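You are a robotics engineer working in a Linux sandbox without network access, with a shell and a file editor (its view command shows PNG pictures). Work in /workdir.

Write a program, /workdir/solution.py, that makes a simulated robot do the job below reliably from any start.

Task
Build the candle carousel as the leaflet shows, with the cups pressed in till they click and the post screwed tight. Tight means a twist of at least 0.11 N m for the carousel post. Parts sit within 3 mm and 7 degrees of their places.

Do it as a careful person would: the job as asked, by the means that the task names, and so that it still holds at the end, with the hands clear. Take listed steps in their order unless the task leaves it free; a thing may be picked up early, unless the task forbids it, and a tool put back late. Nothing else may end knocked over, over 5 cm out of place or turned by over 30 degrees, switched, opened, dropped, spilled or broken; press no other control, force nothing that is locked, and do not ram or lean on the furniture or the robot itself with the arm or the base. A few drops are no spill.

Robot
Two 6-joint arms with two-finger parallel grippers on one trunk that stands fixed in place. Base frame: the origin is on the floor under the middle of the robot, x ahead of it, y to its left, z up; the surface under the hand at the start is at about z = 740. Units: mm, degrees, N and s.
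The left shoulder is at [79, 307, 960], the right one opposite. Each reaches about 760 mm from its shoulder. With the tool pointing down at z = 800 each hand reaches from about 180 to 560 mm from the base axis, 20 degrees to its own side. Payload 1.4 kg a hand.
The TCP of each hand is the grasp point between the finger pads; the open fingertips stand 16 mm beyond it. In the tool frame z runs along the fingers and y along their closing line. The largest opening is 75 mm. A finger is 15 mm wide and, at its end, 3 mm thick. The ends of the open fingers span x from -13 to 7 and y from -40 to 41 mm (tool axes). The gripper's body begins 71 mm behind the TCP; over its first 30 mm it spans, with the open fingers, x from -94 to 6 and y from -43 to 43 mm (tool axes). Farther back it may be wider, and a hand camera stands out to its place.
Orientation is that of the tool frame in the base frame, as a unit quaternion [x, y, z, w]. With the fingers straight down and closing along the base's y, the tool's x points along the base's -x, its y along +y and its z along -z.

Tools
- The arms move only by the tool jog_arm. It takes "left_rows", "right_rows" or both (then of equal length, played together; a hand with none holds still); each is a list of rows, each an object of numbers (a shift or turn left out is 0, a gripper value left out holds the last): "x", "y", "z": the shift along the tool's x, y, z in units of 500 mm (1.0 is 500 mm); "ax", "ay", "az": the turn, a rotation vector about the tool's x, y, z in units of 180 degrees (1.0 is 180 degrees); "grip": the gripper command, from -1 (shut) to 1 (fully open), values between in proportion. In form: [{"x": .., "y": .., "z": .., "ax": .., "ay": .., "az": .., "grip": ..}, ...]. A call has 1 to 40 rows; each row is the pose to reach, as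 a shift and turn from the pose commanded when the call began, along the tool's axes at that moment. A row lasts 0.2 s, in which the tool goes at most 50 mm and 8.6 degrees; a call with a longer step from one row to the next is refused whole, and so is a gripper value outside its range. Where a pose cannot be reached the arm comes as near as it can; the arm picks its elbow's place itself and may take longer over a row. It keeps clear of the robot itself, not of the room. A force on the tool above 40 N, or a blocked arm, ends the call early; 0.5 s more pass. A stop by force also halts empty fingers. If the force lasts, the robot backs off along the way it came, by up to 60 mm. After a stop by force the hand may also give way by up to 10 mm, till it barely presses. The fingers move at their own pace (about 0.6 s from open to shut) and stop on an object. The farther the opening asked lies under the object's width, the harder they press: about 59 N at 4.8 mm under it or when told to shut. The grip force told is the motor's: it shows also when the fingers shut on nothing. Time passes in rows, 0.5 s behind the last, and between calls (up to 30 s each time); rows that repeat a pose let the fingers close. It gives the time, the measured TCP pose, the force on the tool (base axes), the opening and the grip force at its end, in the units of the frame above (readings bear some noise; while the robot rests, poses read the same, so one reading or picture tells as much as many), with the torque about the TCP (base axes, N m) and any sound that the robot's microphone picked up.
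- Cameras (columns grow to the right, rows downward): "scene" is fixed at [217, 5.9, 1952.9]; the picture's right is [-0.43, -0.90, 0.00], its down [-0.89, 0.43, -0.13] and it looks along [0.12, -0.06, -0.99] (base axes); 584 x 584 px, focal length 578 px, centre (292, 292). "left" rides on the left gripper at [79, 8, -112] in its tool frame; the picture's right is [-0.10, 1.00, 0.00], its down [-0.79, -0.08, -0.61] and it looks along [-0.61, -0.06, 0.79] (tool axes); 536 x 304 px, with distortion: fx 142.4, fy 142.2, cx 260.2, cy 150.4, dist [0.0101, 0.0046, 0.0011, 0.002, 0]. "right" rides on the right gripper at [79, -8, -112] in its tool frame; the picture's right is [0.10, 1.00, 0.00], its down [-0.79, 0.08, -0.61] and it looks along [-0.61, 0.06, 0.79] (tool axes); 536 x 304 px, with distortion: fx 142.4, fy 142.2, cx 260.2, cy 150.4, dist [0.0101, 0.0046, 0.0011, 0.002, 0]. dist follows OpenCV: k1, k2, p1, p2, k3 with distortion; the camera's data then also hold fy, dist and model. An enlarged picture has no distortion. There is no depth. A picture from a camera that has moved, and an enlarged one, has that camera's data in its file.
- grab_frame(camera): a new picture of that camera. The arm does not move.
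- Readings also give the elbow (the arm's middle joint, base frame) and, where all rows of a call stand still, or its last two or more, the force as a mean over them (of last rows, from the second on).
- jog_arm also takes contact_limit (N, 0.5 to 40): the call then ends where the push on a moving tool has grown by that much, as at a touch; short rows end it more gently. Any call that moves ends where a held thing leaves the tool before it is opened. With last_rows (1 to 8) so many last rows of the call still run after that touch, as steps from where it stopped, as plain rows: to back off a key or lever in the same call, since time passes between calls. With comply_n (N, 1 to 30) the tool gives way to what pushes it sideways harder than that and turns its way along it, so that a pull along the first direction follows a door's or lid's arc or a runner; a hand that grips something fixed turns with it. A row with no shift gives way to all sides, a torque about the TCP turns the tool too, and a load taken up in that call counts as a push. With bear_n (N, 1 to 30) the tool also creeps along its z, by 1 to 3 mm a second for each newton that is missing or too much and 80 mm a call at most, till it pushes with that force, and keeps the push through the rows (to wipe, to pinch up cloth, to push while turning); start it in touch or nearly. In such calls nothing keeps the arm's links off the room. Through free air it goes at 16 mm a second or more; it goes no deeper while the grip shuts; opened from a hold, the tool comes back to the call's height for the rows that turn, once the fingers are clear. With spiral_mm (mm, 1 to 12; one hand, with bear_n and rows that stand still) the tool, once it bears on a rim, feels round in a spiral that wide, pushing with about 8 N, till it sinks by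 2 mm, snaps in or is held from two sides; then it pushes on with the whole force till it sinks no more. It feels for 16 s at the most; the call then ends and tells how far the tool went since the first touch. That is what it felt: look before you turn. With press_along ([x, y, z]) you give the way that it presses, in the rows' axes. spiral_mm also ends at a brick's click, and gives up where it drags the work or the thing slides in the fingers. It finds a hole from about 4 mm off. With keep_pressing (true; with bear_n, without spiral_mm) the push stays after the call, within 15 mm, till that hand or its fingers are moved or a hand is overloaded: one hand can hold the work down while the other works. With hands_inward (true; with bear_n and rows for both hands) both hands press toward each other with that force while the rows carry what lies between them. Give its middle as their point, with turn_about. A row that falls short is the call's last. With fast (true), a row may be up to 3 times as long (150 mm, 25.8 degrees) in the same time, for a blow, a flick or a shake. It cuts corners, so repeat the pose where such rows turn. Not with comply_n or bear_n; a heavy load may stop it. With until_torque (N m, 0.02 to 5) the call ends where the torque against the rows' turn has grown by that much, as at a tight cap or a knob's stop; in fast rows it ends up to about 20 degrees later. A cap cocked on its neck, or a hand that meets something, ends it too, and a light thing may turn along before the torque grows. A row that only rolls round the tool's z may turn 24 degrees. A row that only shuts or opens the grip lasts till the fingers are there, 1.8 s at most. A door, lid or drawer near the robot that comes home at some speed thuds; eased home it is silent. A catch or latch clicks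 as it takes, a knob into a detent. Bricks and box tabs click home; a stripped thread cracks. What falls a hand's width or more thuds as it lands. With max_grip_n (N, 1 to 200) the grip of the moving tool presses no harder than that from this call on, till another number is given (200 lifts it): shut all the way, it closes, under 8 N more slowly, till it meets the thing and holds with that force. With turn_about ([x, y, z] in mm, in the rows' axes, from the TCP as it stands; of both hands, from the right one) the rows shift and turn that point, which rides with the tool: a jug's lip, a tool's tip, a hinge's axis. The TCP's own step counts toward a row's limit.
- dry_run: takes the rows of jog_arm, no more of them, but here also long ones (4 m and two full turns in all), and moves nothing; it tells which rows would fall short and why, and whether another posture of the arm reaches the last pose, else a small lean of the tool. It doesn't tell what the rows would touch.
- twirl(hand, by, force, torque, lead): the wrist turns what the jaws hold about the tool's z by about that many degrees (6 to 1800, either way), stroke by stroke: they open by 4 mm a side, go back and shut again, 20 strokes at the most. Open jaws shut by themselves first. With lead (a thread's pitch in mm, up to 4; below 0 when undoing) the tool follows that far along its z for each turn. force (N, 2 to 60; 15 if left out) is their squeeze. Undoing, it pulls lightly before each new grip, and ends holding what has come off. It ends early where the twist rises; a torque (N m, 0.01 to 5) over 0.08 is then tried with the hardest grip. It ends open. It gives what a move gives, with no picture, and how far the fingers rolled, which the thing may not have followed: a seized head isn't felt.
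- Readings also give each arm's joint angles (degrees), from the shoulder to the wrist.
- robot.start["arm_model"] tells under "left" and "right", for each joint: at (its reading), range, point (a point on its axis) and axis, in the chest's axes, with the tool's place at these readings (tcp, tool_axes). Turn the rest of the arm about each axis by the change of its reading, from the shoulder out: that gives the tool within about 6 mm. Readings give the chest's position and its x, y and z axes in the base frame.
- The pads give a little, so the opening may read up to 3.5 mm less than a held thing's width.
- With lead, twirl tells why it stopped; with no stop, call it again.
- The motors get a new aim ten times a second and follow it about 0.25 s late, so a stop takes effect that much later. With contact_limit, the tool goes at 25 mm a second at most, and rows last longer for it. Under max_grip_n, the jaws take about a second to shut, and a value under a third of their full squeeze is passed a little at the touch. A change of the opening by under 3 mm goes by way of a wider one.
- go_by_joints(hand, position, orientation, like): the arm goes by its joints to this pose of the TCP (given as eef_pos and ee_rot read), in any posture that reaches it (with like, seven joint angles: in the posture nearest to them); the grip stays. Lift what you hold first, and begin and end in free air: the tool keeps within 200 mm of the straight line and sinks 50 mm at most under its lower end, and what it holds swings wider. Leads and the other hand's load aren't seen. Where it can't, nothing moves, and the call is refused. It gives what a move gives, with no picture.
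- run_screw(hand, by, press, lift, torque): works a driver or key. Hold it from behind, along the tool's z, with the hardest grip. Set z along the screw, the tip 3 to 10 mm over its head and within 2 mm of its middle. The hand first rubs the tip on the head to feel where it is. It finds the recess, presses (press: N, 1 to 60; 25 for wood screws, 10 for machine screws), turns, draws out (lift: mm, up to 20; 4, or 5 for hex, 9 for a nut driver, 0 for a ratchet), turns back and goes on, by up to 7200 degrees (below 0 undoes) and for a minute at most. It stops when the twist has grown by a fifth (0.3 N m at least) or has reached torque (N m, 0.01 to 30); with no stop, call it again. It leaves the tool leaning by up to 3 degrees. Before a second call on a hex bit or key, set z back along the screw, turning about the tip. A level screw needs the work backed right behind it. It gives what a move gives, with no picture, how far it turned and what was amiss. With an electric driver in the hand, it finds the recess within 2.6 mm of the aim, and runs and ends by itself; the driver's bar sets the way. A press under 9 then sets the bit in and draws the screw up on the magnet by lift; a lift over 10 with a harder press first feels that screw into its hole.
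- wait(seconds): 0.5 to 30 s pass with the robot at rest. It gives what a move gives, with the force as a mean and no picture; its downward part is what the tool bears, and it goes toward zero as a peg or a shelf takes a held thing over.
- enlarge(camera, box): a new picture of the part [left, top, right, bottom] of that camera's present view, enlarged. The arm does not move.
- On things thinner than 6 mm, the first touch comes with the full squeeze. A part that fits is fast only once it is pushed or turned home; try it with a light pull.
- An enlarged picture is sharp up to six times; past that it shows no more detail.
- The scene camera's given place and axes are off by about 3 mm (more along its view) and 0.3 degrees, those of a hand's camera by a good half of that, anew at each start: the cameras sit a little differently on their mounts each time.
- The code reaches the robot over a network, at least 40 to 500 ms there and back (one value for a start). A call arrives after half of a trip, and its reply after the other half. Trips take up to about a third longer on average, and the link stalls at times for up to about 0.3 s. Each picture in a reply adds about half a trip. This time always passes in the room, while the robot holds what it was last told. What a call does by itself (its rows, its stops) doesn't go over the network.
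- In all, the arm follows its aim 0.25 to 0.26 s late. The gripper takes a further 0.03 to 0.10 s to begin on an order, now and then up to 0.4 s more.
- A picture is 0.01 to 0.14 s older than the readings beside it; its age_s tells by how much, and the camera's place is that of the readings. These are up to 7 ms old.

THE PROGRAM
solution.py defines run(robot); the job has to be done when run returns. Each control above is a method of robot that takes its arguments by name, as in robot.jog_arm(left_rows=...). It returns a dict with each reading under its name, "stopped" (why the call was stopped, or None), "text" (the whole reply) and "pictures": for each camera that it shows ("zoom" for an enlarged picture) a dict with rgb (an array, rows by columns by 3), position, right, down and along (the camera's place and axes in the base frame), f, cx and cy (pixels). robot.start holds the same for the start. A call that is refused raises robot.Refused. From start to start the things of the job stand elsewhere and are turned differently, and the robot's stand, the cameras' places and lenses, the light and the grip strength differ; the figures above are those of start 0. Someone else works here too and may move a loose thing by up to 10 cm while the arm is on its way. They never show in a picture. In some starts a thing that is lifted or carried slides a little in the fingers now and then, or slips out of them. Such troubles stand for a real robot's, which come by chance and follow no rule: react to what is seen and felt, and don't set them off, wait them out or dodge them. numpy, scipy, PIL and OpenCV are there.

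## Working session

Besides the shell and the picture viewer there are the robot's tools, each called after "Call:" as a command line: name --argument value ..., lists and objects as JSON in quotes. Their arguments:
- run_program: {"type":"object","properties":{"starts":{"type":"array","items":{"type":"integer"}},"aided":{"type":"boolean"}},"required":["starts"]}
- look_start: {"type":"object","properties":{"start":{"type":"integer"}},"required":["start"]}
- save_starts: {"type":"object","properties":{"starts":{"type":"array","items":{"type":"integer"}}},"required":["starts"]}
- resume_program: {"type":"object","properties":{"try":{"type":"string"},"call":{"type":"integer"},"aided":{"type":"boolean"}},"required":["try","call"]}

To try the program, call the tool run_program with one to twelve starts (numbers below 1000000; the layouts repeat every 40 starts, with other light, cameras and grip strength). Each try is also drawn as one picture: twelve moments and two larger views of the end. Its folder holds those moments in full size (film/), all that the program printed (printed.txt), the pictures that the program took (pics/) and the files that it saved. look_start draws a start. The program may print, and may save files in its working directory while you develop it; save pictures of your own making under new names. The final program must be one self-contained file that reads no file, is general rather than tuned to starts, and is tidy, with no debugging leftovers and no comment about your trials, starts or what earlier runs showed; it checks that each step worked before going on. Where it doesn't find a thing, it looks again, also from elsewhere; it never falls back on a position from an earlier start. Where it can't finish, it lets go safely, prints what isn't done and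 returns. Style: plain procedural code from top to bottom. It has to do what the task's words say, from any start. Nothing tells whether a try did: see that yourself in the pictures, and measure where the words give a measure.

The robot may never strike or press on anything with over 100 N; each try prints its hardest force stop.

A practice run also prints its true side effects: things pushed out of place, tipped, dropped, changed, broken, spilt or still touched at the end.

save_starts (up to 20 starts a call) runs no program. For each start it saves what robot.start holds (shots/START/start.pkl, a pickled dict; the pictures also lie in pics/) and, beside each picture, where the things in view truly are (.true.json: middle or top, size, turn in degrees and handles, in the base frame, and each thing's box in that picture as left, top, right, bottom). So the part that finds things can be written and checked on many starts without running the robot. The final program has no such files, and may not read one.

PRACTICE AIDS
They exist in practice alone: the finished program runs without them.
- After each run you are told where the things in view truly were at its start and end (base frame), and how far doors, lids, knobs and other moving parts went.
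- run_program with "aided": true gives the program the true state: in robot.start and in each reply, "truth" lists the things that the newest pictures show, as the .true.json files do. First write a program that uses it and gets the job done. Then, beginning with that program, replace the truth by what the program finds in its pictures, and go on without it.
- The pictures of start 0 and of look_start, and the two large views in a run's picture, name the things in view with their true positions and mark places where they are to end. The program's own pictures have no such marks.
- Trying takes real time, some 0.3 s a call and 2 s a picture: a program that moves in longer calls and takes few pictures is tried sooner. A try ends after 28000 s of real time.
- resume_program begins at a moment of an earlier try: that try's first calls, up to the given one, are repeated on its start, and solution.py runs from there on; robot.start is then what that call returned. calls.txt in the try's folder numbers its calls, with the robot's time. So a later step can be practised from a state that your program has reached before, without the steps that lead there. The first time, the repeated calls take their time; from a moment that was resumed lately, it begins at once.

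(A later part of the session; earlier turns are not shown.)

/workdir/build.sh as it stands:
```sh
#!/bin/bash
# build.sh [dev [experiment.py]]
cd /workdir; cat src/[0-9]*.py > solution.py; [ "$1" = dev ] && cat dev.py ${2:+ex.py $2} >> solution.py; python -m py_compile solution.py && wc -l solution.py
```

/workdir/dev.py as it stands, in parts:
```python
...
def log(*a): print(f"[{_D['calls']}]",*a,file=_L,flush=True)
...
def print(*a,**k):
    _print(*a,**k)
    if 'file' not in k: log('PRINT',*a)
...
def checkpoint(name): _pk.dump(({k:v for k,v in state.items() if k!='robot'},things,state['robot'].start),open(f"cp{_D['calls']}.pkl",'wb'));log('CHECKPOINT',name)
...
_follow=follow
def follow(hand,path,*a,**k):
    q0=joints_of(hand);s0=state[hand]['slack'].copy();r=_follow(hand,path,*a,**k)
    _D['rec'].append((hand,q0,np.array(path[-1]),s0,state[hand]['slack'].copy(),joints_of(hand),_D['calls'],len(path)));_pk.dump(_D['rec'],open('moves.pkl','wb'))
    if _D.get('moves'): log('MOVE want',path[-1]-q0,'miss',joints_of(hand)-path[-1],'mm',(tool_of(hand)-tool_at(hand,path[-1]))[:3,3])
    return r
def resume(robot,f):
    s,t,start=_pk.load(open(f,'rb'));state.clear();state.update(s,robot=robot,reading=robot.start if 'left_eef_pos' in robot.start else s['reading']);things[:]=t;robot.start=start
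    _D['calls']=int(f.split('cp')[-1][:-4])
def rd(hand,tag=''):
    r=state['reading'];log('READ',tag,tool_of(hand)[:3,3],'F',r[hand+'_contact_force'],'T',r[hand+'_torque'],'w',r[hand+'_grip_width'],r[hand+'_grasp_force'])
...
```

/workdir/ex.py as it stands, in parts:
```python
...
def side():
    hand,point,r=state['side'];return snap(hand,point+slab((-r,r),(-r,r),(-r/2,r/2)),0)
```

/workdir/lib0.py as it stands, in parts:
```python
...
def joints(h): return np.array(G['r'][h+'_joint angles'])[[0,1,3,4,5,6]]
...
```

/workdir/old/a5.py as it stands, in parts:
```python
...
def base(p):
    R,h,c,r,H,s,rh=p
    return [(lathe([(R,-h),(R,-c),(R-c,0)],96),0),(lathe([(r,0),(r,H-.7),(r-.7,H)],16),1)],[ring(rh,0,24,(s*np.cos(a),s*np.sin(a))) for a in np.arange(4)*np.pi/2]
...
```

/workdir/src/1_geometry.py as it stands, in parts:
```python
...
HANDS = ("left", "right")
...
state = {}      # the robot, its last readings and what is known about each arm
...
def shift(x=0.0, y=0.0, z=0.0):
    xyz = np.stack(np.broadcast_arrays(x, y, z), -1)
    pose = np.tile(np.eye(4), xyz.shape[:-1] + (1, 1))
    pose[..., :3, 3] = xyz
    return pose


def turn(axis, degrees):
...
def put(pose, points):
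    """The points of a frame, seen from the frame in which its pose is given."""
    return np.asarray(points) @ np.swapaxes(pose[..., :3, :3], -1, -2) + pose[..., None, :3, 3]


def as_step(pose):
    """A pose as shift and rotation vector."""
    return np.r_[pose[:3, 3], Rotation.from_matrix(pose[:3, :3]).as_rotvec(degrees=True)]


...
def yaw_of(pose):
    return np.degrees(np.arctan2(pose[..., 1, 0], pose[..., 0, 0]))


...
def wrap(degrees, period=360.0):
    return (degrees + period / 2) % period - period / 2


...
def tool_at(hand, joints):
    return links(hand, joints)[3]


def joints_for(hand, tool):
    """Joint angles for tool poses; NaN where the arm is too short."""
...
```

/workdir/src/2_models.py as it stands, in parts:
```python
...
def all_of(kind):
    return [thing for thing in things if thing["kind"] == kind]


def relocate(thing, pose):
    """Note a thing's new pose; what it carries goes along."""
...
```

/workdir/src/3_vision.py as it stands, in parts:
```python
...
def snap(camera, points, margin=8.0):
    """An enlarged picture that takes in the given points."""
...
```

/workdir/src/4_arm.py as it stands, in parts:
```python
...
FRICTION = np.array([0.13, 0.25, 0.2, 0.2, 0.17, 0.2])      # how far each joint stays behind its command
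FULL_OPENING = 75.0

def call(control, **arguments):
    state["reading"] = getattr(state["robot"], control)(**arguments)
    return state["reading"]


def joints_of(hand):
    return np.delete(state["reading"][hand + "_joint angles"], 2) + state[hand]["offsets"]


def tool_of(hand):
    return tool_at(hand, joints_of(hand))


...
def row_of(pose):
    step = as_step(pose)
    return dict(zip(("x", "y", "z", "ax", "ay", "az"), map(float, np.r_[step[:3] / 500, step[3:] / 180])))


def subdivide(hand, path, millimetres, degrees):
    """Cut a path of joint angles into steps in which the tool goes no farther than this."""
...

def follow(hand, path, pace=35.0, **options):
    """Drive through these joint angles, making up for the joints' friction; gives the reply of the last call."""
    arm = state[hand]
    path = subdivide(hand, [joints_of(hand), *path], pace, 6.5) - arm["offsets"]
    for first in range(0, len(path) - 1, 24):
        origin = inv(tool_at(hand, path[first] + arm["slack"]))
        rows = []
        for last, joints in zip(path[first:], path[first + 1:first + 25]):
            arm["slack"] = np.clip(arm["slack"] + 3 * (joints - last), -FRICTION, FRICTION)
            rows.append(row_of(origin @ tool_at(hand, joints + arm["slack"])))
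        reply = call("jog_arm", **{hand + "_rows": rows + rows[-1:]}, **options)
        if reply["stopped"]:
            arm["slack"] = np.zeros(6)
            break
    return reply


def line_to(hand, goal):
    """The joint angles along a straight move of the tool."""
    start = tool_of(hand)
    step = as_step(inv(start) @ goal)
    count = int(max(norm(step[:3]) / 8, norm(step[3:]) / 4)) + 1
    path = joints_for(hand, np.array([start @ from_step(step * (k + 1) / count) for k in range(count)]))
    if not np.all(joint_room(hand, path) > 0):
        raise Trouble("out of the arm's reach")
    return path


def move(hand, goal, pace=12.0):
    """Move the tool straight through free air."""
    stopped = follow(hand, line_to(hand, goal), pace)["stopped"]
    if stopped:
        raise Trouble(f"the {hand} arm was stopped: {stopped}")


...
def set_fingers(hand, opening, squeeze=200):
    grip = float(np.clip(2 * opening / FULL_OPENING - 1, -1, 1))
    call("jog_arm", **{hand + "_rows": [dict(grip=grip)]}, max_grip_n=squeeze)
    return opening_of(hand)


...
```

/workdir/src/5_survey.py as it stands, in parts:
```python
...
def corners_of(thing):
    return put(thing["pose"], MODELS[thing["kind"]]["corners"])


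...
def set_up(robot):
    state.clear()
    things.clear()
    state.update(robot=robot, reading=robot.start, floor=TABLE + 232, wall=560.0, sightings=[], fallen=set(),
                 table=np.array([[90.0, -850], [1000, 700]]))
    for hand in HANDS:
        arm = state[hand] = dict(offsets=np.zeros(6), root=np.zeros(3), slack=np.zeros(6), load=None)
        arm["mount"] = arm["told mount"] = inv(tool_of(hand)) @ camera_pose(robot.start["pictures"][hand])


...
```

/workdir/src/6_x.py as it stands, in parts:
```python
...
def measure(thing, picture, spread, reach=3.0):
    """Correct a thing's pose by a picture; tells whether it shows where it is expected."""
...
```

Call:
run_program --starts '[8,4]'

```text
start 8: the program ran to its end; ended at 128 s after 70 calls; force stops 0; side effects: none; picture: runs/019_start8/film.png
truly, at the start (base frame, mm): carousel base middle [448.0, -1.0, 756.0], turned -89.0 degrees; small red candle middle [488.0, 333.0, 788.0], turned -92.0 degrees; small red candle middle [486.0, 293.0, 788.0], turned -92.0 degrees; small red candle middle [484.0, 253.0, 788.0], turned -92.0 degrees; small red candle middle [482.0, 213.0, 788.0], turned -92.0 degrees; rotor hub middle [269.0, -196.0, 762.0], turned 163.0 degrees; rotor vane middle [352.0, -408.0, 750.0], turned -64.0 degrees; rotor vane middle [440.0, -196.0, 763.0], turned -160.0 degrees; rotor vane middle [563.0, -145.0, 750.0], turned -43.0 degrees; rotor vane middle [539.0, -334.0, 750.0], turned -127.0 degrees; rotor vane middle [551.0, -410.0, 750.0], turned -4.0 degrees; rotor vane middle [280.0, -77.0, 750.0], turned 67.0 degrees; candle cup middle [388.0, 279.0, 754.0], turned -83.0 degrees; candle cup middle [376.0, 140.0, 754.0], turned 111.0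 degrees; candle cup middle [429.0, 482.0, 754.0], turned 28.0 degrees; candle cup middle [576.0, 258.0, 754.0], turned 88.0 degrees
truly, at the end (base frame, mm): carousel base middle [448.0, -1.0, 756.0], turned -89.0 degrees; small red candle middle [488.0, 333.0, 788.0], turned -92.0 degrees; small red candle middle [486.0, 293.0, 788.0], turned -92.0 degrees; small red candle middle [484.0, 253.0, 788.0], turned -92.0 degrees; small red candle middle [482.0, 213.0, 788.0], turned -92.0 degrees; rotor hub middle [269.0, -196.0, 762.0], turned 163.0 degrees; rotor vane middle [352.0, -408.0, 750.0], turned -64.0 degrees; rotor vane middle [440.0, -196.0, 763.0], turned -160.0 degrees; rotor vane middle [563.0, -145.0, 750.0], turned -43.0 degrees; rotor vane middle [539.0, -334.0, 750.0], turned -127.0 degrees; rotor vane middle [551.0, -410.0, 750.0], turned -4.0 degrees; rotor vane middle [280.0, -77.0, 750.0], turned 67.0 degrees; candle cup middle [388.0, 279.0, 754.0], turned -83.0 degrees; candle cup middle [376.0, 140.0, 754.0], turned 111.0 degrees; candle cup middle [429.0, 482.0, 754.0], turned 28.0 degrees; candle cup middle [576.0, 258.0, 754.0], turned 88.0 degrees

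start 4: the program ran to its end; ended at 120 s after 70 calls; force stops 0; side effects: none; picture: runs/019_start4/film.png
truly, at the start (base frame, mm): carousel base middle [407.0, -97.0, 756.0], turned -149.0 degrees; small red candle middle [443.0, 262.0, 788.0], turned -102.0 degrees; small red candle middle [435.0, 223.0, 788.0], turned -102.0 degrees; small red candle middle [427.0, 184.0, 788.0], turned -102.0 degrees; small red candle middle [419.0, 145.0, 788.0], turned -102.0 degrees; rotor hub middle [258.0, -343.0, 762.0], turned -159.0 degrees; rotor vane middle [290.0, -470.0, 750.0], turned -137.0 degrees; rotor vane middle [203.0, -10.0, 750.0], turned 106.0 degrees; rotor vane middle [479.0, -313.0, 750.0], turned 160.0 degrees; rotor vane middle [377.0, -630.0, 750.0], turned -94.0 degrees; rotor vane middle [481.0, -424.0, 750.0], turned 77.0 degrees; rotor vane middle [404.0, -541.0, 770.0], turned -3.0 degrees; candle cup middle [275.0, 188.0, 754.0], turned 147.0 degrees; candle cup middle [523.0, 263.0, 754.0], turned -32.0 degrees; candle cup middle [432.0, 396.0, 754.0], turned -126.0 degrees; candle cup middle [242.0, -214.0, 754.0], turned 119.0 degrees
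truly, at the end (base frame, mm): carousel base middle [407.0, -97.0, 756.0], turned -149.0 degrees; small red candle middle [443.0, 262.0, 788.0], turned -102.0 degrees; small red candle middle [435.0, 223.0, 788.0], turned -102.0 degrees; small red candle middle [427.0, 184.0, 788.0], turned -102.0 degrees; small red candle middle [419.0, 145.0, 788.0], turned -102.0 degrees; rotor hub middle [258.0, -343.0, 762.0], turned -159.0 degrees; rotor vane middle [290.0, -470.0, 750.0], turned -137.0 degrees; rotor vane middle [203.0, -10.0, 750.0], turned 106.0 degrees; rotor vane middle [479.0, -313.0, 750.0], turned 160.0 degrees; rotor vane middle [377.0, -630.0, 750.0], turned -94.0 degrees; rotor vane middle [481.0, -424.0, 750.0], turned 77.0 degrees; rotor vane middle [404.0, -541.0, 770.0], turned -3.0 degrees; candle cup middle [275.0, 188.0, 754.0], turned 147.0 degrees; candle cup middle [523.0, 263.0, 754.0], turned -32.0 degrees; candle cup middle [432.0, 396.0, 754.0], turned -126.0 degrees; candle cup middle [242.0, -214.0, 754.0], turned 119.0 degrees
```

```bash
cd /workdir; cat > /tmp/k.py <<'E'
import pickle,numpy as np
np.set_printoptions(precision=2,suppress=True,linewidth=190)
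exec(open('src/1_geometry.py').read())
for h in HANDS: state[h]=dict(root=np.zeros(3))
def jac(h,q):
    T=tool_at(h,q);J=[]
    for i in range(6):
        d=np.zeros(6);d[i]=1e-3;T2=tool_at(h,q+d)
        J.append(np.r_[(T2-T)[:3,3]/1000,np.radians(as_step(T2@inv(T))[3:])]/np.radians(1e-3))
    return np.array(J).T
for st in (8,4):
  R=pickle.load(open(f'runs/019_start{st}/R.pkl','rb'))
  if st==8: print(R[0][1].keys())
  for h in HANDS:
    C=np.array([c[h] for c,r in R]);Q=np.array([np.delete(r[h+'_joint angles'],2) for c,r in R])
    Tau=np.array([jac(h,q).T@np.r_[r.get(h+'_mean force',r[h+'_contact_force']),r[h+'_torque']] for q,(c,r) in zip(Q,R)])
    E=C-Q
    print(st,h,'E mean',E.mean(0),'std',E.std(0),'tau mean',Tau.mean(0),'std',Tau.std(0))
    print('  corr',np.array([np.corrcoef(E[:,i],Tau[:,i])[0,1] for i in range(6)]),'k',np.array([np.polyfit(np.radians(E[:,i]),Tau[:,i],1)[0] for i in range(6)]))
    if st==8 and h=='left':
        for k in range(20): print(np.diff(np.r_[C[:1],C],axis=0)[k].round(1),E[k],Tau[k])
E
python /tmp/k.py
```

```text
dict_keys(['stopped', 'time', 'left_eef_pos', 'left_ee_rot', 'left_contact_force', 'left_mean force', 'left_torque', 'left_grip_width', 'left_grasp_force', 'left_joint angles', 'left_elbow', 'right_eef_pos', 'right_ee_rot', 'right_contact_force', 'right_mean force', 'right_torque', 'right_grip_width', 'right_grasp_force', 'right_joint angles', 'right_elbow', "left joints allow a turn about the tool's z of", "right joints allow a turn about the tool's z of", 'chest position', 'chest axes'])
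8 left E mean [ 0.1   0.02 -0.08 -0.07  0.09  0.14] std [0.13 0.34 0.35 0.24 0.28 0.25] tau mean [-0.04 -0.13 -0.28 -0.18  0.01 -0.  ] std [0.33 0.49 0.98 0.72 0.11 0.09]
  corr [-0.26  0.43 -0.59  0.42  0.03 -0.09] k [-37.68  35.33 -93.97  72.56   0.57  -1.8 ]
[0. 0. 0. 0. 0. 0.] [-0.07  0.5  -1.1   0.49 -0.4   0.  ] [ 0.19  0.2   0.13  0.01 -0.01  0.04]
[ 0.   0.2  2.5 -2.7  0.   0. ] [ 0.03  0.68 -0.91  0.31 -0.4   0.  ] [ 0.16 -0.17 -0.27 -0.15 -0.08  0.  ]
[-0.   0.1  0.6 -0.7  0.  -0. ] [ 0.03  0.64 -0.51  0.25 -0.2  -0.1 ] [ 0.15 -0.22 -0.    0.11 -0.11  0.03]
[-0.  -0.1  1.  -0.8 -0.  -0. ] [ 0.02  0.52 -0.15 -0.07 -0.21 -0.11] [-0.21 -0.58 -0.95 -0.53 -0.02 -0.09]
[ 0.3 -0.1  0.4 -0.5  0.1  0.3] [ 0.09  0.42 -0.03 -0.19 -0.07  0.  ] [-0.32 -0.31 -0.5  -0.24  0.07 -0.06]
[ -4.4  19.4 -44.6  14.2  48.3  57.6] [-0.01  0.51 -0.24  0.22  0.46  0.4 ] [-0.02  1.15  1.83  1.56 -0.03 -0.07]
[ 0.  -1.2  4.9 -3.7  0.   0. ] [-0.01 -0.23 -0.34 -0.14  0.46  0.4 ] [ 0.2  -0.48 -1.33 -1.26 -0.07  0.06]
[-0.  -0.3  1.1 -0.9 -0.  -0. ] [-0.01 -0.28 -0.23 -0.11  0.46  0.4 ] [ 0.36 -0.67 -1.38 -1.2  -0.13  0.06]
[ 0.  -0.2  0.1  0.1  0.   0. ] [-0.   -0.22 -0.32  0.02  0.46  0.41] [ 0.04 -0.61 -1.31 -1.14 -0.04  0.05]
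[ 0.3  0.9 -2.   1.1  0.2  0.2] [ 0.06  0.66 -0.9   0.55  0.53  0.51] [-0.    0.65  1.39  1.24 -0.04 -0.01]
[  6.3 -33.   40.7  21.7  -3.6  11.4] [ 0.17 -0.31  0.2   0.2  -0.27  0.4 ] [-0.16 -0.18 -0.98 -0.78  0.11  0.02]
[ 0.  -0.3  3.  -2.8  0.   0. ] [ 0.17 -0.38  0.43 -0.36 -0.27  0.4 ] [-0.11 -0.43 -0.99 -0.54  0.08 -0.01]
[ 0.  -0.   0.7 -0.7  0.   0. ] [ 0.17 -0.33  0.47 -0.35 -0.27  0.3 ] [-0.16 -0.42 -1.12 -0.67  0.09  0.02]
[ 0.2  0.4 -1.   0.7  0.   0.2] [ 0.25  0.05 -0.26  0.01 -0.24  0.47] [-0.21  0.39  0.93  0.54  0.12 -0.08]
[ 0.2 -0.4  0.1  0.3  0.   0.2] [ 0.14 -0.36  0.15  0.02 -0.2   0.36] [-0.09  0.04 -0.35 -0.41  0.08 -0.  ]
[  0.6  20.7  -7.2 -51.9  32.8   6.4] [ 0.18  0.61 -0.85  0.15  0.31  0.09] [-0.62  0.5   1.6   1.08  0.27 -0.17]
[ 0.   0.5  2.1 -2.6  0.   0. ] [ 0.18  0.37  0.15 -0.21  0.21  0.19] [-0.21 -0.27  0.18  0.22  0.17 -0.1 ]
[-0.   0.1  0.5 -0.6  0.  -0. ] [ 0.08  0.41 -0.05 -0.05  0.21  0.19] [-0.09 -0.33  0.05  0.16  0.1  -0.08]
[ 0.3 -0.4  0.4  0.2  0.2  0.2] [ 0.07 -0.04 -0.02  0.1   0.23  0.32] [ 0.1  -0.19 -0.81 -0.53 -0.15  0.03]
[ 0.   0.4 -0.2 -0.2  0.   0. ] [ 0.09  0.37 -0.12  0.02  0.25  0.34] [-0.3  -0.33  0.14  0.21  0.14 -0.07]
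8 right E mean [-0.06 -0.14  0.05 -0.12 -0.02  0.  ] std [0.18 0.3  0.37 0.34 0.34 0.26] tau mean [ 0.04 -0.12 -0.37 -0.24 -0.01  0.01] std [0.36 0.44 0.93 0.69 0.1  0.09]
  corr [-0.35  0.57 -0.51  0.56  0.38 -0.3 ] k [-41.35  47.5  -73.39  65.04   6.29  -6.09]
4 left E mean [ 0.13 -0.06 -0.06 -0.14  0.04  0.1 ] std [0.13 0.37 0.55 0.39 0.3  0.18] tau mean [-0.06 -0.12 -0.28 -0.18  0.02 -0.  ] std [0.37 0.49 1.03 0.76 0.11 0.1 ]
  corr [-0.14  0.39 -0.36  0.37 -0.13 -0.08] k [-22.29  29.13 -38.58  41.38  -2.7   -2.42]
4 right E mean [ 0.04 -0.15 -0.02 -0.04  0.12  0.03] std [0.17 0.34 0.41 0.41 0.32 0.22] tau mean [ 0.05 -0.1  -0.3  -0.19 -0.01  0.01] std [0.32 0.44 0.83 0.61 0.09 0.08]
  corr [-0.31  0.31 -0.46  0.34  0.21 -0.27] k [-33.43  22.98 -54.02  29.11   3.41  -5.27]
```

```bash
cd /workdir; cat >> /tmp/k.py <<'E'
print('-----')
for name in ('full','lin','damped'):
  A=[];B=[]
  for st in (8,4):
    R=pickle.load(open(f'runs/019_start{st}/R.pkl','rb'))
    for h in HANDS:
      C=np.array([c[h] for c,r in R]);Q=np.array([np.delete(r[h+'_joint angles'],2) for c,r in R]);W=np.array([np.r_[r[h+'_mean force'],r[h+'_torque']] for c,r in R])
      for k in range(1,len(R)):
        if abs(C[k]-C[k-1]).max()>8: continue
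        J=jac(h,Q[k]);dE=np.radians(C[k]-Q[k]-C[k-1]+Q[k-1])
        M=inv(J.T) if name=='full' else np.r_[np.linalg.pinv(J[:3].T),np.zeros((3,6))] if name=='lin' else inv(J@J.T+.05**2*np.eye(6))@J
        A.append(-M*dE);B.append(W[k]-W[k-1])
  A=np.array(A);B=np.array(B)
  for sl in (slice(0,3),slice(3,6)):
    a=A[:,sl].reshape(-1,6);b=B[:,sl].ravel();k=np.linalg.lstsq(a,b,rcond=None)[0];print(name,sl,k,'res',(a@k-b).std().round(3),'of',b.std().round(3))
E
python /tmp/k.py | sed -n '/-----/,$p'
```

```text
-----
full slice(0, 3, None) [ 9.68 82.35 13.58 22.53 35.06  3.25] res 1.54 of 2.518
full slice(3, 6, None) [-1.52 -0.2  -0.05  1.31  3.41 -0.28] res 0.034 of 0.035
lin slice(0, 3, None) [ 61.78  36.43 162.47 -42.91 -62.92 -84.32] res 1.987 of 2.518
lin slice(3, 6, None) [0. 0. 0. 0. 0. 0.] res 0.035 of 0.035
damped slice(0, 3, None) [ 11.06 107.63  25.4   34.44  41.24   0.68] res 1.529 of 2.518
damped slice(3, 6, None) [-1.47 -0.29  0.02  1.54  3.36 -0.13] res 0.034 of 0.035
```

```bash
cd /workdir; cat > e7.py <<'E'
def jac(h,q):
    T=tool_at(h,q);J=[]
    for i in range(6):
        d=np.zeros(6);d[i]=1e-3;T2=tool_at(h,q+d)
        J.append(np.r_[(T2-T)[:3,3]/1000,np.radians(as_step(T2@inv(T))[3:])]/np.radians(1e-3))
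    return np.array(J).T
def experiment(robot):
    resume(robot,'/workdir/runs/015_start8/cp185.pkl')
    h='left';arm=state[h];q0=joints_of(h);cmd=q0-arm['offsets']+arm['slack'];c0=cmd.copy();J=jac(h,q0);R=[]
    K=np.array([80,80,80,20,10,10.])
    def go(dq,tag):
        nonlocal cmd
        new=c0+dq;rows=[row_of(inv(tool_at(h,cmd))@t) for t in tool_at(h,np.linspace(cmd,new,6)[1:])];cmd=new
        r=call('jog_arm',left_rows=rows+rows[-1:]*4);W=np.r_[r['left_mean force'],r['left_torque']];q=joints_of(h)
        log(tag,'cmd',dq,'moved',q-q0,'W',W,'tau',-jac(h,q).T@W,'tcp',(tool_of(h)-tool_at(h,q0))[:3,3]);R.append((dq,q,W));_pk.dump(R,open('R.pkl','wb'))
    def ff(F): return np.degrees(J.T@np.r_[F,0,0,0]/K)
    go(np.zeros(6),'zero')
    for f in (5,10,15,20): go(ff([0,0,-f]),f'F{f}')
    b=ff([0,0,-20])
    for i,a in enumerate((1.2,1.5,1,2,3,3)):
        for s in (1,-1):
            d=np.zeros(6);d[i]=s*a;go(b+d,f'j{i}')
        go(b,'mid')
    go(np.zeros(6),'zero')
E
./build.sh dev e7.py
```

```text
1349 solution.py
```

Call:
resume_program --try "015_start8" --call 185

```text
start 8: the program ran to its end; ended at 337 s after 24 calls; force stops 0; side effects: carousel post is still touched; picture: runs/020_start8/film.png
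truly, at the start (base frame, mm): carousel base middle [448.0, -1.0, 756.0], turned -89.0 degrees; small red candle middle [488.0, 333.0, 788.0], turned -92.0 degrees; small red candle middle [486.0, 293.0, 788.0], turned -92.0 degrees; small red candle middle [484.0, 253.0, 788.0], turned -92.0 degrees; small red candle middle [482.0, 213.0, 788.0], turned -92.0 degrees; rotor hub middle [269.0, -196.0, 762.0], turned 163.0 degrees; rotor vane middle [352.0, -408.0, 750.0], turned -64.0 degrees; rotor vane middle [440.0, -196.0, 763.0], turned -160.0 degrees; rotor vane middle [563.0, -145.0, 750.0], turned -43.0 degrees; rotor vane middle [539.0, -334.0, 750.0], turned -127.0 degrees; rotor vane middle [551.0, -410.0, 750.0], turned -4.0 degrees; rotor vane middle [280.0, -77.0, 750.0], turned 67.0 degrees; candle cup middle [388.0, 279.0, 754.0], turned -83.0 degrees; candle cup middle [376.0, 140.0, 754.0], turned 111.0 degrees; candle cup middle [429.0, 482.0, 754.0], turned 28.0 degrees; candle cup middle [576.0, 258.0, 754.0], turned 88.0 degrees
truly, at the end (base frame, mm): carousel base middle [448.0, -1.0, 757.0], turned -89.0 degrees; small red candle middle [488.0, 333.0, 788.0], turned -93.0 degrees; small red candle middle [486.0, 293.0, 788.0], turned -93.0 degrees; small red candle middle [484.0, 253.0, 788.0], turned -93.0 degrees; small red candle middle [482.0, 213.0, 788.0], turned -93.0 degrees; rotor hub middle [269.0, -196.0, 762.0], turned 163.0 degrees; rotor vane middle [352.0, -408.0, 750.0], turned -64.0 degrees; rotor vane middle [440.0, -196.0, 763.0], turned -160.0 degrees; rotor vane middle [563.0, -145.0, 750.0], turned -43.0 degrees; rotor vane middle [539.0, -334.0, 750.0], turned -127.0 degrees; rotor vane middle [551.0, -410.0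, 750.0], turned -4.0 degrees; rotor vane middle [280.0, -77.0, 750.0], turned 67.0 degrees; candle cup middle [388.0, 279.0, 754.0], turned -83.0 degrees; candle cup middle [376.0, 140.0, 754.0], turned 111.0 degrees; candle cup middle [429.0, 482.0, 754.0], turned 28.0 degrees; candle cup middle [576.0, 258.0, 754.0], turned 88.0 degrees
```

```bash
cd /workdir; cut -c1-250 runs/020_start8/dev.txt
```

```text
[186] zero cmd [0. 0. 0. 0. 0. 0.] moved [0. 0. 0. 0. 0. 0.] W [ 1.02 -1.32 -0.61 -0.09 -0.13  0.02] tau [-0.19 -0.08  0.35  0.52  0.05 -0.01] tcp [0. 0. 0.]
[187] F5 cmd [ 0.    1.68  1.05  0.59  0.11 -0.01] moved [0.1 0.  0.2 0.  0.  0. ] W [ 0.59 -0.9   4.67 -0.11 -0.19  0.01] tau [-0.16  2.44  1.82  0.65  0.05  0.  ] tcp [-1.16 -0.19 -1.02]
[188] F10 cmd [ 0.    3.37  2.1   1.18  0.22 -0.02] moved [ 0.1 -0.2  0.7 -0.3  0.  -0.1] W [ 2.33 -2.11 10.15  0.2   0.07 -0.06] tau [-0.18  4.69  3.52  0.99 -0.01  0.09] tcp [-1.61  0.25 -1.73]
[189] F15 cmd [ 0.    5.05  3.15  1.77  0.33 -0.04] moved [ 0.1  0.   0.6 -0.2  0.  -0.1] W [-2.45  1.15 12.65  0.1  -0.04  0.01] tau [-0.28  5.8   3.05 -0.17  0.04 -0.02] tcp [-1.72  0.33 -2.92]
[190] F20 cmd [ 0.    6.73  4.2   2.36  0.44 -0.05] moved [ 0.1  0.2  0.5  0.   0.  -0.2] W [-3.33  1.5  17.18  0.07  0.    0.04] tau [-0.38  7.86  4.12 -0.24  0.14 -0.09] tcp [-2.11  0.72 -4.18]
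[191] j0 cmd [ 1.2   6.73  4.2   2.36  0.44 -0.05] moved [ 0.6  0.1  0.5 -0.1  0.  -0.1] W [ 0.2   1.5  18.98 -0.1   0.1   0.  ] tau [ 0.64  8.84  5.33  0.54 -0.01 -0.  ] tcp [-4.41 -2.98 -3.3 ]
[192] j0 cmd [-1.2   6.73  4.2   2.36  0.44 -0.05] moved [-0.1  0.1  0.6 -0.1 -0.2 -0.1] W [-2.74 -1.73 18.34  0.3  -0.21  0.07] tau [-1.41  8.52  5.05  0.42  0.22 -0.1 ] tcp [-1.42  1.51 -3.79]
[193] mid cmd [ 0.    6.73  4.2   2.36  0.44 -0.05] moved [ 0.   0.1  0.6 -0.1 -0.3 -0.2] W [-3.47  1.41 17.11  0.09 -0.12  0.  ] tau [-0.49  7.91  4.18 -0.17  0.11 -0.03] tcp [-2.06  0.66 -3.79]
[194] j1 cmd [ 0.    8.23  4.2   2.36  0.44 -0.05] moved [ 0.1  0.5  0.1  0.3 -0.2 -0.2] W [-1.08  0.73 21.83  0.03  0.07 -0.01] tau [-0.05 10.09  5.94  0.43  0.13 -0.03] tcp [-2.34  0.17 -4.79]
[195] j1 cmd [ 0.    5.23  4.2   2.36  0.44 -0.05] moved [ 0.1 -0.1  0.8 -0.3 -0.2 -0.2] W [ 0.87 -1.14 15.72  0.11  0.13  0.02] tau [-0.16  7.24  4.73  0.78  0.11 -0.04] tcp [-2.28  0.12 -3.04]
[196] mid cmd [ 0.    6.73  4.2   2.36  0.44 -0.05] moved [ 0.1  0.   0.8 -0.3 -0.2 -0.1] W [-3.22  1.66 17.24 -0.03 -0.15  0.01] tau [-0.31  8.07  4.33 -0.05  0.12 -0.04] tcp [-2.38  0.11 -3.86]
[197] j2 cmd [ 0.    6.73  5.2   2.36  0.44 -0.05] moved [ 0.2 -0.1  1.1 -0.5 -0.1 -0.1] W [-0.12 -0.1  19.81  0.08  0.07  0.  ] tau [-0.07  9.16  5.66  0.66  0.09 -0.02] tcp [-2.98 -0.14 -4.44]
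[198] j2 cmd [ 0.    6.73  3.2   2.36  0.44 -0.05] moved [ 0.1  0.7 -0.5  0.7 -0.2 -0.1] W [-5.26  3.01 15.43 -0.11 -0.29  0.01] tau [-0.41  7.31  3.38 -0.58  0.12 -0.05] tcp [-1.91 -0.25 -3.66]
[199] mid cmd [ 0.    6.73  4.2   2.36  0.44 -0.05] moved [ 0.1  0.1  0.7 -0.3 -0.2 -0.1] W [-1.72  0.91 17.91  0.04  0.06  0.  ] tau [-0.16  8.24  4.7   0.17  0.14 -0.04] tcp [-2.11 -0.1  -4.16]
[200] j3 cmd [ 0.    6.73  4.2   4.36  0.44 -0.05] moved [ 0.1  0.3  0.3  0.3 -0.2 -0.2] W [ 1.68 -1.71 18.9   0.1   0.14  0.  ] tau [-0.16  8.75  5.85  1.11  0.14 -0.02] tcp [-2.88  0.58 -4.17]
[201] j3 cmd [ 0.    6.73  4.2   0.36  0.44 -0.05] moved [ 0.1  0.2  0.5 -0.2 -0.2 -0.1] W [-1.86  0.82 19.35  0.08  0.08 -0.01] tau [-0.25  8.88  5.06  0.17  0.15 -0.04] tcp [-1.85 -0.3  -4.03]
[202] mid cmd [ 0.    6.73  4.2   2.36  0.44 -0.05] moved [ 0.1  0.3  0.2  0.1 -0.2 -0.1] W [-3.99  1.71 16.98 -0.07 -0.2   0.  ] tau [-0.54  8.    4.16 -0.16  0.19 -0.05] tcp [-1.94 -0.23 -3.53]
[203] j4 cmd [ 0.    6.73  4.2   2.36  3.44 -0.05] moved [0.2 0.4 0.1 0.2 0.5 0. ] W [-4.1   2.3  16.82 -0.32  0.05 -0.02] tau [-0.36  7.86  3.96 -0.32  0.43 -0.13] tcp [-1.34  0.7  -3.95]
[204] j4 cmd [ 0.    6.73  4.2   2.36 -2.56 -0.05] moved [ 0.2  0.2  0.5 -0.1 -0.4 -0.3] W [ 0.36 -0.2  19.05  0.25 -0.08  0.04] tau [ 0.07  8.85  5.55  0.75 -0.17  0.03] tcp [-2.96 -1.07 -4.09]
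[205] mid cmd [ 0.    6.73  4.2   2.36  0.44 -0.05] moved [ 0.1  0.1  0.7 -0.2 -0.1 -0.2] W [-0.14 -0.32 18.86  0.13  0.1   0.01] tau [-0.16  8.67  5.34  0.59  0.09 -0.03] tcp [-2.21  0.44 -4.24]
[206] j5 cmd [0.   6.73 4.2  2.36 0.44 2.95] moved [ 0.1  0.2  0.6 -0.2  0.1  1.6] W [-1.84  0.63 17.45  0.19 -0.09 -0.06] tau [-0.37  8.05  4.6   0.18  0.01  0.07] tcp [-2.57 -0.28 -4.54]
[207] j5 cmd [ 0.    6.73  4.2   2.36  0.44 -3.05] moved [ 0.1  0.   0.9 -0.4 -0.6 -2.1] W [-0.34 -0.58 18.94  0.01  0.17  0.08] tau [-0.25  8.73  5.4   0.62  0.25 -0.15] tcp [-1.96  0.23 -4.28]
[208] mid cmd [ 0.    6.73  4.2   2.36  0.44 -0.05] moved [ 0.1  0.   0.9 -0.4 -0.4 -1.1] W [-0.2  -0.2  18.71  0.15  0.06 -0.05] tau [-0.19  8.62  5.3   0.59  0.06  0.04] tcp [-2.17  0.17 -4.29]
[209] zero cmd [0. 0. 0. 0. 0. 0.] moved [ 0.  -0.1  0.4 -0.2 -0.2 -0.4] W [-0.14 -0.3  -0.91  0.   -0.07 -0.07] tau [-0.23 -0.37 -0.19  0.04  0.03  0.07] tcp [-0.69  0.18 -1.07]
[209] END real 98 s cpu 1 s
```

```bash
cd /workdir; python - <<'E'
s=open('src/4_arm.py').read()
old=s[s.index('def follow('):s.index('def line_to(')]
new='''def give(hand, joints, force, point):
    """How far the soft joints must be sent beyond a posture, to press straight down with a point of the tool."""
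    nudged = tool_at(hand, joints[..., None, :] + np.vstack([np.zeros(6), np.eye(6) * 0.01]))
    heights = put(nudged, [point])[..., 0, 2] / 1000
    return np.degrees(force * (heights[..., :1] - heights[..., 1:]) / np.radians(0.01) / STIFFNESS)


def follow(hand, path, pace=35.0, force=0.0, point=(0, 0, 0), **options):
    """Drive through these joint angles, making up for the joints' friction and pressing down with a force."""
    arm = state[hand]
    path = subdivide(hand, [joints_of(hand), *path], pace, 6.5)
    ramp = int(np.ceil(abs(force - arm["force"]) / 2.5))
    pushes = np.vstack([np.linspace(arm["push"], give(hand, path[0], force, point), ramp + 1),
                        give(hand, path[1:], force, point)])
    path = np.vstack([np.tile(path[0], (ramp, 1)), path]) - arm["offsets"]
    for first in range(0, len(path) - 1, 24):
        origin = inv(tool_at(hand, path[first] + arm["slack"] + arm["push"]))
        rows = []
        for k in range(first + 1, min(first + 25, len(path))):
            arm["slack"] = np.clip(arm["slack"] + 3 * (path[k] - path[k - 1]), -FRICTION, FRICTION)
            arm.update(push=pushes[k], force=force)
            rows.append(row_of(origin @ tool_at(hand, path[k] + arm["slack"] + arm["push"])))
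        reply = call("jog_arm", **{hand + "_rows": rows + rows[-1:]}, **options)
        if reply["stopped"]:
            arm.update(slack=np.zeros(6), push=np.zeros(6), force=0.0)
            break
    return reply


'''
s=s.replace(old,new).replace('FULL_OPENING = 75.0','STIFFNESS = np.array([80.0, 80, 80, 11, 10, 10])            # N m per radian\nFULL_OPENING = 75.0')
open('src/4_arm.py','w').write(s)
s=open('src/5_survey.py').read()
s=s.replace('dict(offsets=np.zeros(6), root=np.zeros(3), slack=np.zeros(6), load=None)','dict(offsets=np.zeros(6), root=np.zeros(3), slack=np.zeros(6), push=np.zeros(6), force=0.0,\n                                 load=None)')
open('src/5_survey.py','w').write(s)
s=open('dev.py').read()
s=s.replace("    _D['calls']=int(f.split","    for h in HANDS: state[h].setdefault('push',np.zeros(6));state[h].setdefault('force',0.)\n    _D['calls']=int(f.split")
s=s.replace("q0=joints_of(hand);s0=state[hand]['slack'].copy();r=_follow(hand,path,*a,**k)","q0=joints_of(hand);s0=state[hand]['slack'].copy();r=_follow(hand,path,*a,**k);path=[q0,*path]")
open('dev.py','w').write(s)
E
cat > e5.py <<'E'
def experiment(robot):
    resume(robot,'/workdir/runs/015_start8/cp185.pkl')
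    hand='left';arm=state[hand];base=all_of('base')[0];post=arm['load']
    grasp=inv(arm['in hand']);home=base['pose'][:3,3].copy()
    tool=tool_of(hand);axis=shift(*(tool@arm['in hand']@shift(z=146))[:3,3]);pt=(0,0,9)
    def at(a): return axis@turn(Z,a)@inv(axis)@tool
    lo,hi,now=-50,70,0
    for k in range(12):
        r=follow(hand,joints_for(hand,at(np.arange(now-5,lo-1,-5.))),force=9,point=pt)
        got=yaw_of(tool_of(hand)@inv(tool));rd(hand,f'{k} turned {got-now:.0f}')
        log('miss',(tool_of(hand)-at(got))[:3,3])
        relocate(post,tool_of(hand)@arm['in hand']);y0=yaw_of(base['pose'])
        measure(base,snap(hand,corners_of(base)),(4,4,1.5,1,1,10),10);side()
        checkpoint('s')
        if r['stopped'] or abs(wrap(yaw_of(base['pose'])-y0,90))>8 or state['reading']['left_torque'][2]>.25: break
        follow(hand,[]);rd(hand,'unload')
        set_fingers(hand,36);rd(hand,'open')
        axis2=shift(*(base['pose']@shift(z=150))[:3,3]);tool=shift(*(axis2-axis)[:2,3],-0.5)@tool;axis=axis2
        follow(hand,joints_for(hand,at(np.arange(got,hi+1,5.))));now=hi;log('back miss',(tool_of(hand)-at(hi))[:3,3])
        if norm((tool_of(hand)-at(hi))[:2,3])>1.5: move(hand,at(hi))
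        set_fingers(hand,0);rd(hand,'shut')
E
./build.sh dev e5.py
```

```text
1361 solution.py
```

Call:
resume_program --try "015_start8" --call 185

```text
start 8: the program ran to its end; ended at 520 s after 116 calls; force stops 0; side effects: none; picture: runs/021_start8/film.png
truly, at the start (base frame, mm): carousel base middle [448.0, -1.0, 756.0], turned -89.0 degrees; small red candle middle [488.0, 333.0, 788.0], turned -92.0 degrees; small red candle middle [486.0, 293.0, 788.0], turned -92.0 degrees; small red candle middle [484.0, 253.0, 788.0], turned -92.0 degrees; small red candle middle [482.0, 213.0, 788.0], turned -92.0 degrees; rotor hub middle [269.0, -196.0, 762.0], turned 163.0 degrees; rotor vane middle [352.0, -408.0, 750.0], turned -64.0 degrees; rotor vane middle [440.0, -196.0, 763.0], turned -160.0 degrees; rotor vane middle [563.0, -145.0, 750.0], turned -43.0 degrees; rotor vane middle [539.0, -334.0, 750.0], turned -127.0 degrees; rotor vane middle [551.0, -410.0, 750.0], turned -4.0 degrees; rotor vane middle [280.0, -77.0, 750.0], turned 67.0 degrees; candle cup middle [388.0, 279.0, 754.0], turned -83.0 degrees; candle cup middle [376.0, 140.0, 754.0], turned 111.0 degrees; candle cup middle [429.0, 482.0, 754.0], turned 28.0 degrees; candle cup middle [576.0, 258.0, 754.0], turned 88.0 degrees
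truly, at the end (base frame, mm): carousel base middle [401.0, 33.0, 756.0], turned -167.0 degrees; small red candle middle [488.0, 333.0, 788.0], turned -93.0 degrees; small red candle middle [486.0, 293.0, 788.0], turned -93.0 degrees; small red candle middle [484.0, 253.0, 788.0], turned -93.0 degrees; small red candle middle [482.0, 213.0, 788.0], turned -93.0 degrees; rotor hub middle [269.0, -196.0, 762.0], turned 163.0 degrees; rotor vane middle [352.0, -408.0, 750.0], turned -64.0 degrees; rotor vane middle [440.0, -196.0, 763.0], turned -160.0 degrees; rotor vane middle [563.0, -145.0, 750.0], turned -43.0 degrees; rotor vane middle [539.0, -334.0, 750.0], turned -127.0 degrees; rotor vane middle [551.0, -410.0, 750.0], turned -4.0 degrees; rotor vane middle [280.0, -77.0, 750.0], turned 67.0 degrees; candle cup middle [388.0, 279.0, 754.0], turned -83.0 degrees; candle cup middle [376.0, 140.0, 754.0], turned 111.0 degrees; candle cup middle [429.0, 482.0, 754.0], turned 28.0 degrees; carousel post middle [401.0, 33.0, 859.0], turned 161.0 degrees
```

```bash
cd /workdir; cut -c1-200 runs/021_start8/dev.txt | grep -v -e CHECK -e 'READ open' -e 'READ shut'
```

```text
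[186] READ 0 turned -50 [446.45  -0.26 921.02] F [-3.7, 1.2, 6.8] T [-0.17, -0.39, 0.04] w 18.6 50.6
[186] miss [-0.52 -0.28 -2.29]
[187] fit measure base pic 187 q 0.79 at [445.1  -4.3 758.8] [45.8  1.1 -0.6] d [-0.39  0.87 -1.86] rot 1.5
[189] READ unload [447.14  -1.04 923.42] F [-4.0, 1.7, -2.7] T [-0.04, -0.09, 0.01] w 18.6 50.9
[192] back miss [ 1.34 -0.14  4.46]
[195] READ 1 turned -121 [445.64  -4.38 925.  ] F [-3.0, 0.9, 7.3] T [-0.05, -0.14, 0.06] w 18.2 51.4
[195] miss [-0.7  -6.76  2.2 ]
[196] fit measure base pic 196 q 0.75 at [445.5  -2.8 758.2] [46.3  0.8 -0.6] d [ 0.47  1.47 -0.58] rot 1.1
[198] READ unload [446.12  -5.22 926.88] F [0.8, -1.7, 2.4] T [-0.01, -0.13, 0.03] w 18.2 51.2
[201] back miss [-1.05  4.94 -3.13]
[205] READ 2 turned -120 [444.39  -3.48 917.96] F [-2.5, -0.4, 5.5] T [-0.07, -0.09, 0.02] w 18.6 51.5
[205] miss [-1.93 -6.68 -4.35]
[206] fit measure base pic 206 q 0.75 at [444.1  -1.4 758.6] [45.7  0.8 -0.4] d [-1.47  1.44  0.38] rot 1.1
[208] READ unload [446.72  -3.26 920.42] F [-0.2, -0.4, 0.4] T [-0.18, -0.19, 0.0] w 18.6 51.4
[211] back miss [0.66 4.35 3.69]
[215] READ 3 turned -120 [444.72  -0.78 918.96] F [-3.0, 1.2, 6.5] T [-0.18, -0.26, 0.04] w 18.6 51.0
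[215] miss [-0.37 -5.11 -2.85]
[216] fit measure base pic 216 q 0.74 at [444.   -0.8 758.6] [44.   0.8 -0.6] d [-0.02  0.61  0.  ] rot 2.0
[218] READ unload [445.74  -0.55 920.85] F [0.1, -2.1, 1.3] T [0.06, -0.23, -0.02] w 18.6 51.0
[221] back miss [-1.19  2.25  1.7 ]
[225] READ 4 turned -121 [444.27  -0.96 917.49] F [-3.5, 1.2, 6.2] T [-0.17, -0.34, 0.06] w 18.6 51.1
[225] miss [-0.6  -6.14 -3.82]
[226] fit measure base pic 226 q 0.74 at [443.6  -0.2 758.4] [43.2  0.8 -0.6] d [-0.44  0.52 -0.18] rot 1.3
[228] READ unload [445.68   0.27 920.23] F [6.7, -5.2, 1.0] T [-0.19, -0.11, 0.0] w 18.6 50.7
[231] back miss [-1.52  4.77  3.71]
[235] READ 5 turned -121 [444.74   3.76 915.24] F [-6.7, 2.4, 3.9] T [-0.03, -0.35, 0.05] w 18.6 50.7
[235] miss [ 0.34 -2.06 -5.57]
[236] fit measure base pic 236 q 0.78 at [444.    1.3 758.9] [42.4  0.9 -0.5] d [0.36 1.53 0.47] rot 1.3
[238] READ unload [445.38   2.98 917.17] F [-2.8, 0.4, -0.7] T [-0.07, -0.15, -0.04] w 18.6 51.1
[241] back miss [-2.42  3.7   5.16]
[245] READ 6 turned -121 [444.05   1.11 918.04] F [-4.6, -0.5, 6.3] T [0.01, -0.42, 0.1] w 18.6 50.8
[245] miss [-1.09 -6.24 -2.26]
[246] fit measure base pic 246 q 0.76 at [444.    2.  758.3] [42.1  0.9 -0.6] d [-0.    0.74 -0.5 ] rot 1.1
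[248] READ unload [444.88   1.62 919.91] F [-2.6, -0.5, 0.6] T [-0.05, -0.17, 0.01] w 18.6 50.6
[251] back miss [ 0.07  2.75 -1.01]
[255] READ 7 turned -121 [443.01   1.27 917.73] F [-4.5, 0.4, 6.6] T [0.02, -0.24, 0.03] w 18.6 51.2
[255] miss [-1.95 -6.86 -2.07]
[256] fit measure base pic 256 q 0.74 at [443.4   3.5 758.3] [41.1  0.7 -0.6] d [-0.59  1.47 -0.05] rot 1.3
[258] READ unload [444.71   1.14 919.54] F [-1.9, -0.5, -0.3] T [-0.04, -0.17, -0.02] w 18.6 50.8
[261] back miss [-0.68  3.9   4.04]
[265] READ 8 turned -120 [443.16   2.7  918.01] F [-2.2, 0.3, 7.0] T [-0.08, -0.01, 0.09] w 18.6 51.0
[265] miss [-0.8  -6.5  -1.29]
[266] fit measure base pic 266 q 0.74 at [443.1   3.7 758.2] [41.   0.7 -0.5] d [-0.28  0.16 -0.12] rot 0.9
[268] READ unload [444.32   3.23 919.73] F [8.9, -6.4, 3.6] T [-0.14, -0.05, 0.06] w 18.6 50.9
[271] back miss [-0.14  5.88 -1.  ]
[275] READ 9 turned -118 [445.1   28.26 916.03] F [-2.5, 2.9, 7.8] T [0.03, -0.16, 0.18] w 18.6 51.3
[275] miss [ 1.28 18.93 -2.77]
[276] fit measure base pic 276 q 0.05 at [443.5   8.7 756.9] [41.2 -0.4  0.3] d [ 0.39  5.05 -1.3 ] rot 0.5
[278] READ unload [446.45  28.38 916.99] F [-7.9, 6.6, -3.4] T [0.19, -0.34, 0.16] w 18.6 50.5
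[280] back miss [ 8.91 -2.56  8.92]
[284] READ 10 turned -121 [428.14   3.96 886.04] F [-1.8, -1.6, 2.6] T [0.21, 0.09, 0.06] w 0.0 39.3
[284] miss [-15.86  -5.36 -32.27]
[285] fit measure base pic 285 q 0.11 at [440.6   7.4 759. ] [46.9 -0.2 -0.1] d [-2.55  3.77  0.87] rot 5.9
[287] READ unload [429.28   2.13 899.9 ] F [2.8, -2.2, 0.5] T [-0.01, 0.0, 0.04] w 0.0 39.2
[290] back miss [-0.21  4.35  5.85]
[294] READ 11 turned -120 [434.18  18.84 886.7 ] F [-10.8, 6.2, -2.3] T [0.05, -0.09, 0.07] w 0.0 39.0
[294] miss [ -9.78   9.52 -31.1 ]
[295] fit measure base pic 295 q 0.06 at [447.6   0.9 758.9] [39.2 -0.2 -0.1] d [ 4.48 -2.81  0.74] rot 1.8
[297] READ unload [444.2   11.03 913.43] F [-8.3, 5.2, -3.5] T [-0.04, -0.02, 0.04] w 0.0 38.9
[300] back miss [ 0.62 -1.05  6.8 ]
[301] END real 234 s cpu 3 s
```

```bash
cd /workdir
cat > e5.py <<'E'
def experiment(robot):
    resume(robot,'/workdir/runs/021_start8/cp267.pkl')
    hand='left';arm=state[hand];base=all_of('base')[0];post=arm['load'];pt=(0,0,9)
    follow(hand,[]);set_fingers(hand,36);move(hand,tool_of(hand))
    measure(base,snap(hand,corners_of(base)),(4,4,1.5,.2,.2,10),10)
    axis=shift(*base['pose'][:2,3],760+146);tool=tool_of(hand);tool=shift(*(axis[:3,3]-put(tool,[(-1,0,9.5)])[0]))@tool
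    def at(a): return axis@turn(Z,a)@inv(axis)@tool
    follow(hand,joints_for(hand,at(np.arange(5,121,5.))));move(hand,at(120));rd(hand,'back');set_fingers(hand,0);rd(hand,'shut')
    for a in range(110,-1,-10):
        r=follow(hand,joints_for(hand,at(np.array([a+5.,a]))),force=28,point=pt)
        rd(hand,f'{a} at {yaw_of(tool_of(hand)@inv(tool)):.1f}')
        measure(base,snap(hand,corners_of(base)),(6,6,4,2,2,10),10)
    follow(hand,[]);set_fingers(hand,36);side()
E
./build.sh dev e5.py
```

```text
1353 solution.py
```

Call:
resume_program --try "021_start8" --call 267

```text
start 8: the program ran to its end; ended at 490 s after 34 calls; force stops 0; side effects: none; picture: runs/022_start8/film.png
truly, at the start (base frame, mm): carousel base middle [448.0, -1.0, 756.0], turned -89.0 degrees; small red candle middle [488.0, 333.0, 788.0], turned -92.0 degrees; small red candle middle [486.0, 293.0, 788.0], turned -92.0 degrees; small red candle middle [484.0, 253.0, 788.0], turned -92.0 degrees; small red candle middle [482.0, 213.0, 788.0], turned -92.0 degrees; rotor hub middle [269.0, -196.0, 762.0], turned 163.0 degrees; rotor vane middle [352.0, -408.0, 750.0], turned -64.0 degrees; rotor vane middle [440.0, -196.0, 763.0], turned -160.0 degrees; rotor vane middle [563.0, -145.0, 750.0], turned -43.0 degrees; rotor vane middle [539.0, -334.0, 750.0], turned -127.0 degrees; rotor vane middle [551.0, -410.0, 750.0], turned -4.0 degrees; rotor vane middle [280.0, -77.0, 750.0], turned 67.0 degrees; candle cup middle [388.0, 279.0, 754.0], turned -83.0 degrees; candle cup middle [376.0, 140.0, 754.0], turned 111.0 degrees; candle cup middle [429.0, 482.0, 754.0], turned 28.0 degrees; candle cup middle [576.0, 258.0, 754.0], turned 88.0 degrees
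truly, at the end (base frame, mm): carousel base middle [472.0, -23.0, 756.0], turned -117.0 degrees; small red candle middle [488.0, 333.0, 788.0], turned -93.0 degrees; small red candle middle [486.0, 293.0, 788.0], turned -93.0 degrees; small red candle middle [484.0, 253.0, 788.0], turned -93.0 degrees; small red candle middle [482.0, 213.0, 788.0], turned -93.0 degrees; rotor hub middle [269.0, -196.0, 762.0], turned 163.0 degrees; rotor vane middle [352.0, -408.0, 750.0], turned -64.0 degrees; rotor vane middle [440.0, -196.0, 763.0], turned -160.0 degrees; rotor vane middle [563.0, -145.0, 750.0], turned -43.0 degrees; rotor vane middle [539.0, -334.0, 750.0], turned -127.0 degrees; rotor vane middle [551.0, -410.0, 750.0], turned -4.0 degrees; rotor vane middle [280.0, -77.0, 750.0], turned 67.0 degrees; candle cup middle [388.0, 279.0, 754.0], turned -83.0 degrees; candle cup middle [376.0, 140.0, 754.0], turned 111.0 degrees; candle cup middle [429.0, 482.0, 754.0], turned 28.0 degrees; candle cup middle [576.0, 258.0, 754.0], turned 88.0 degrees
```

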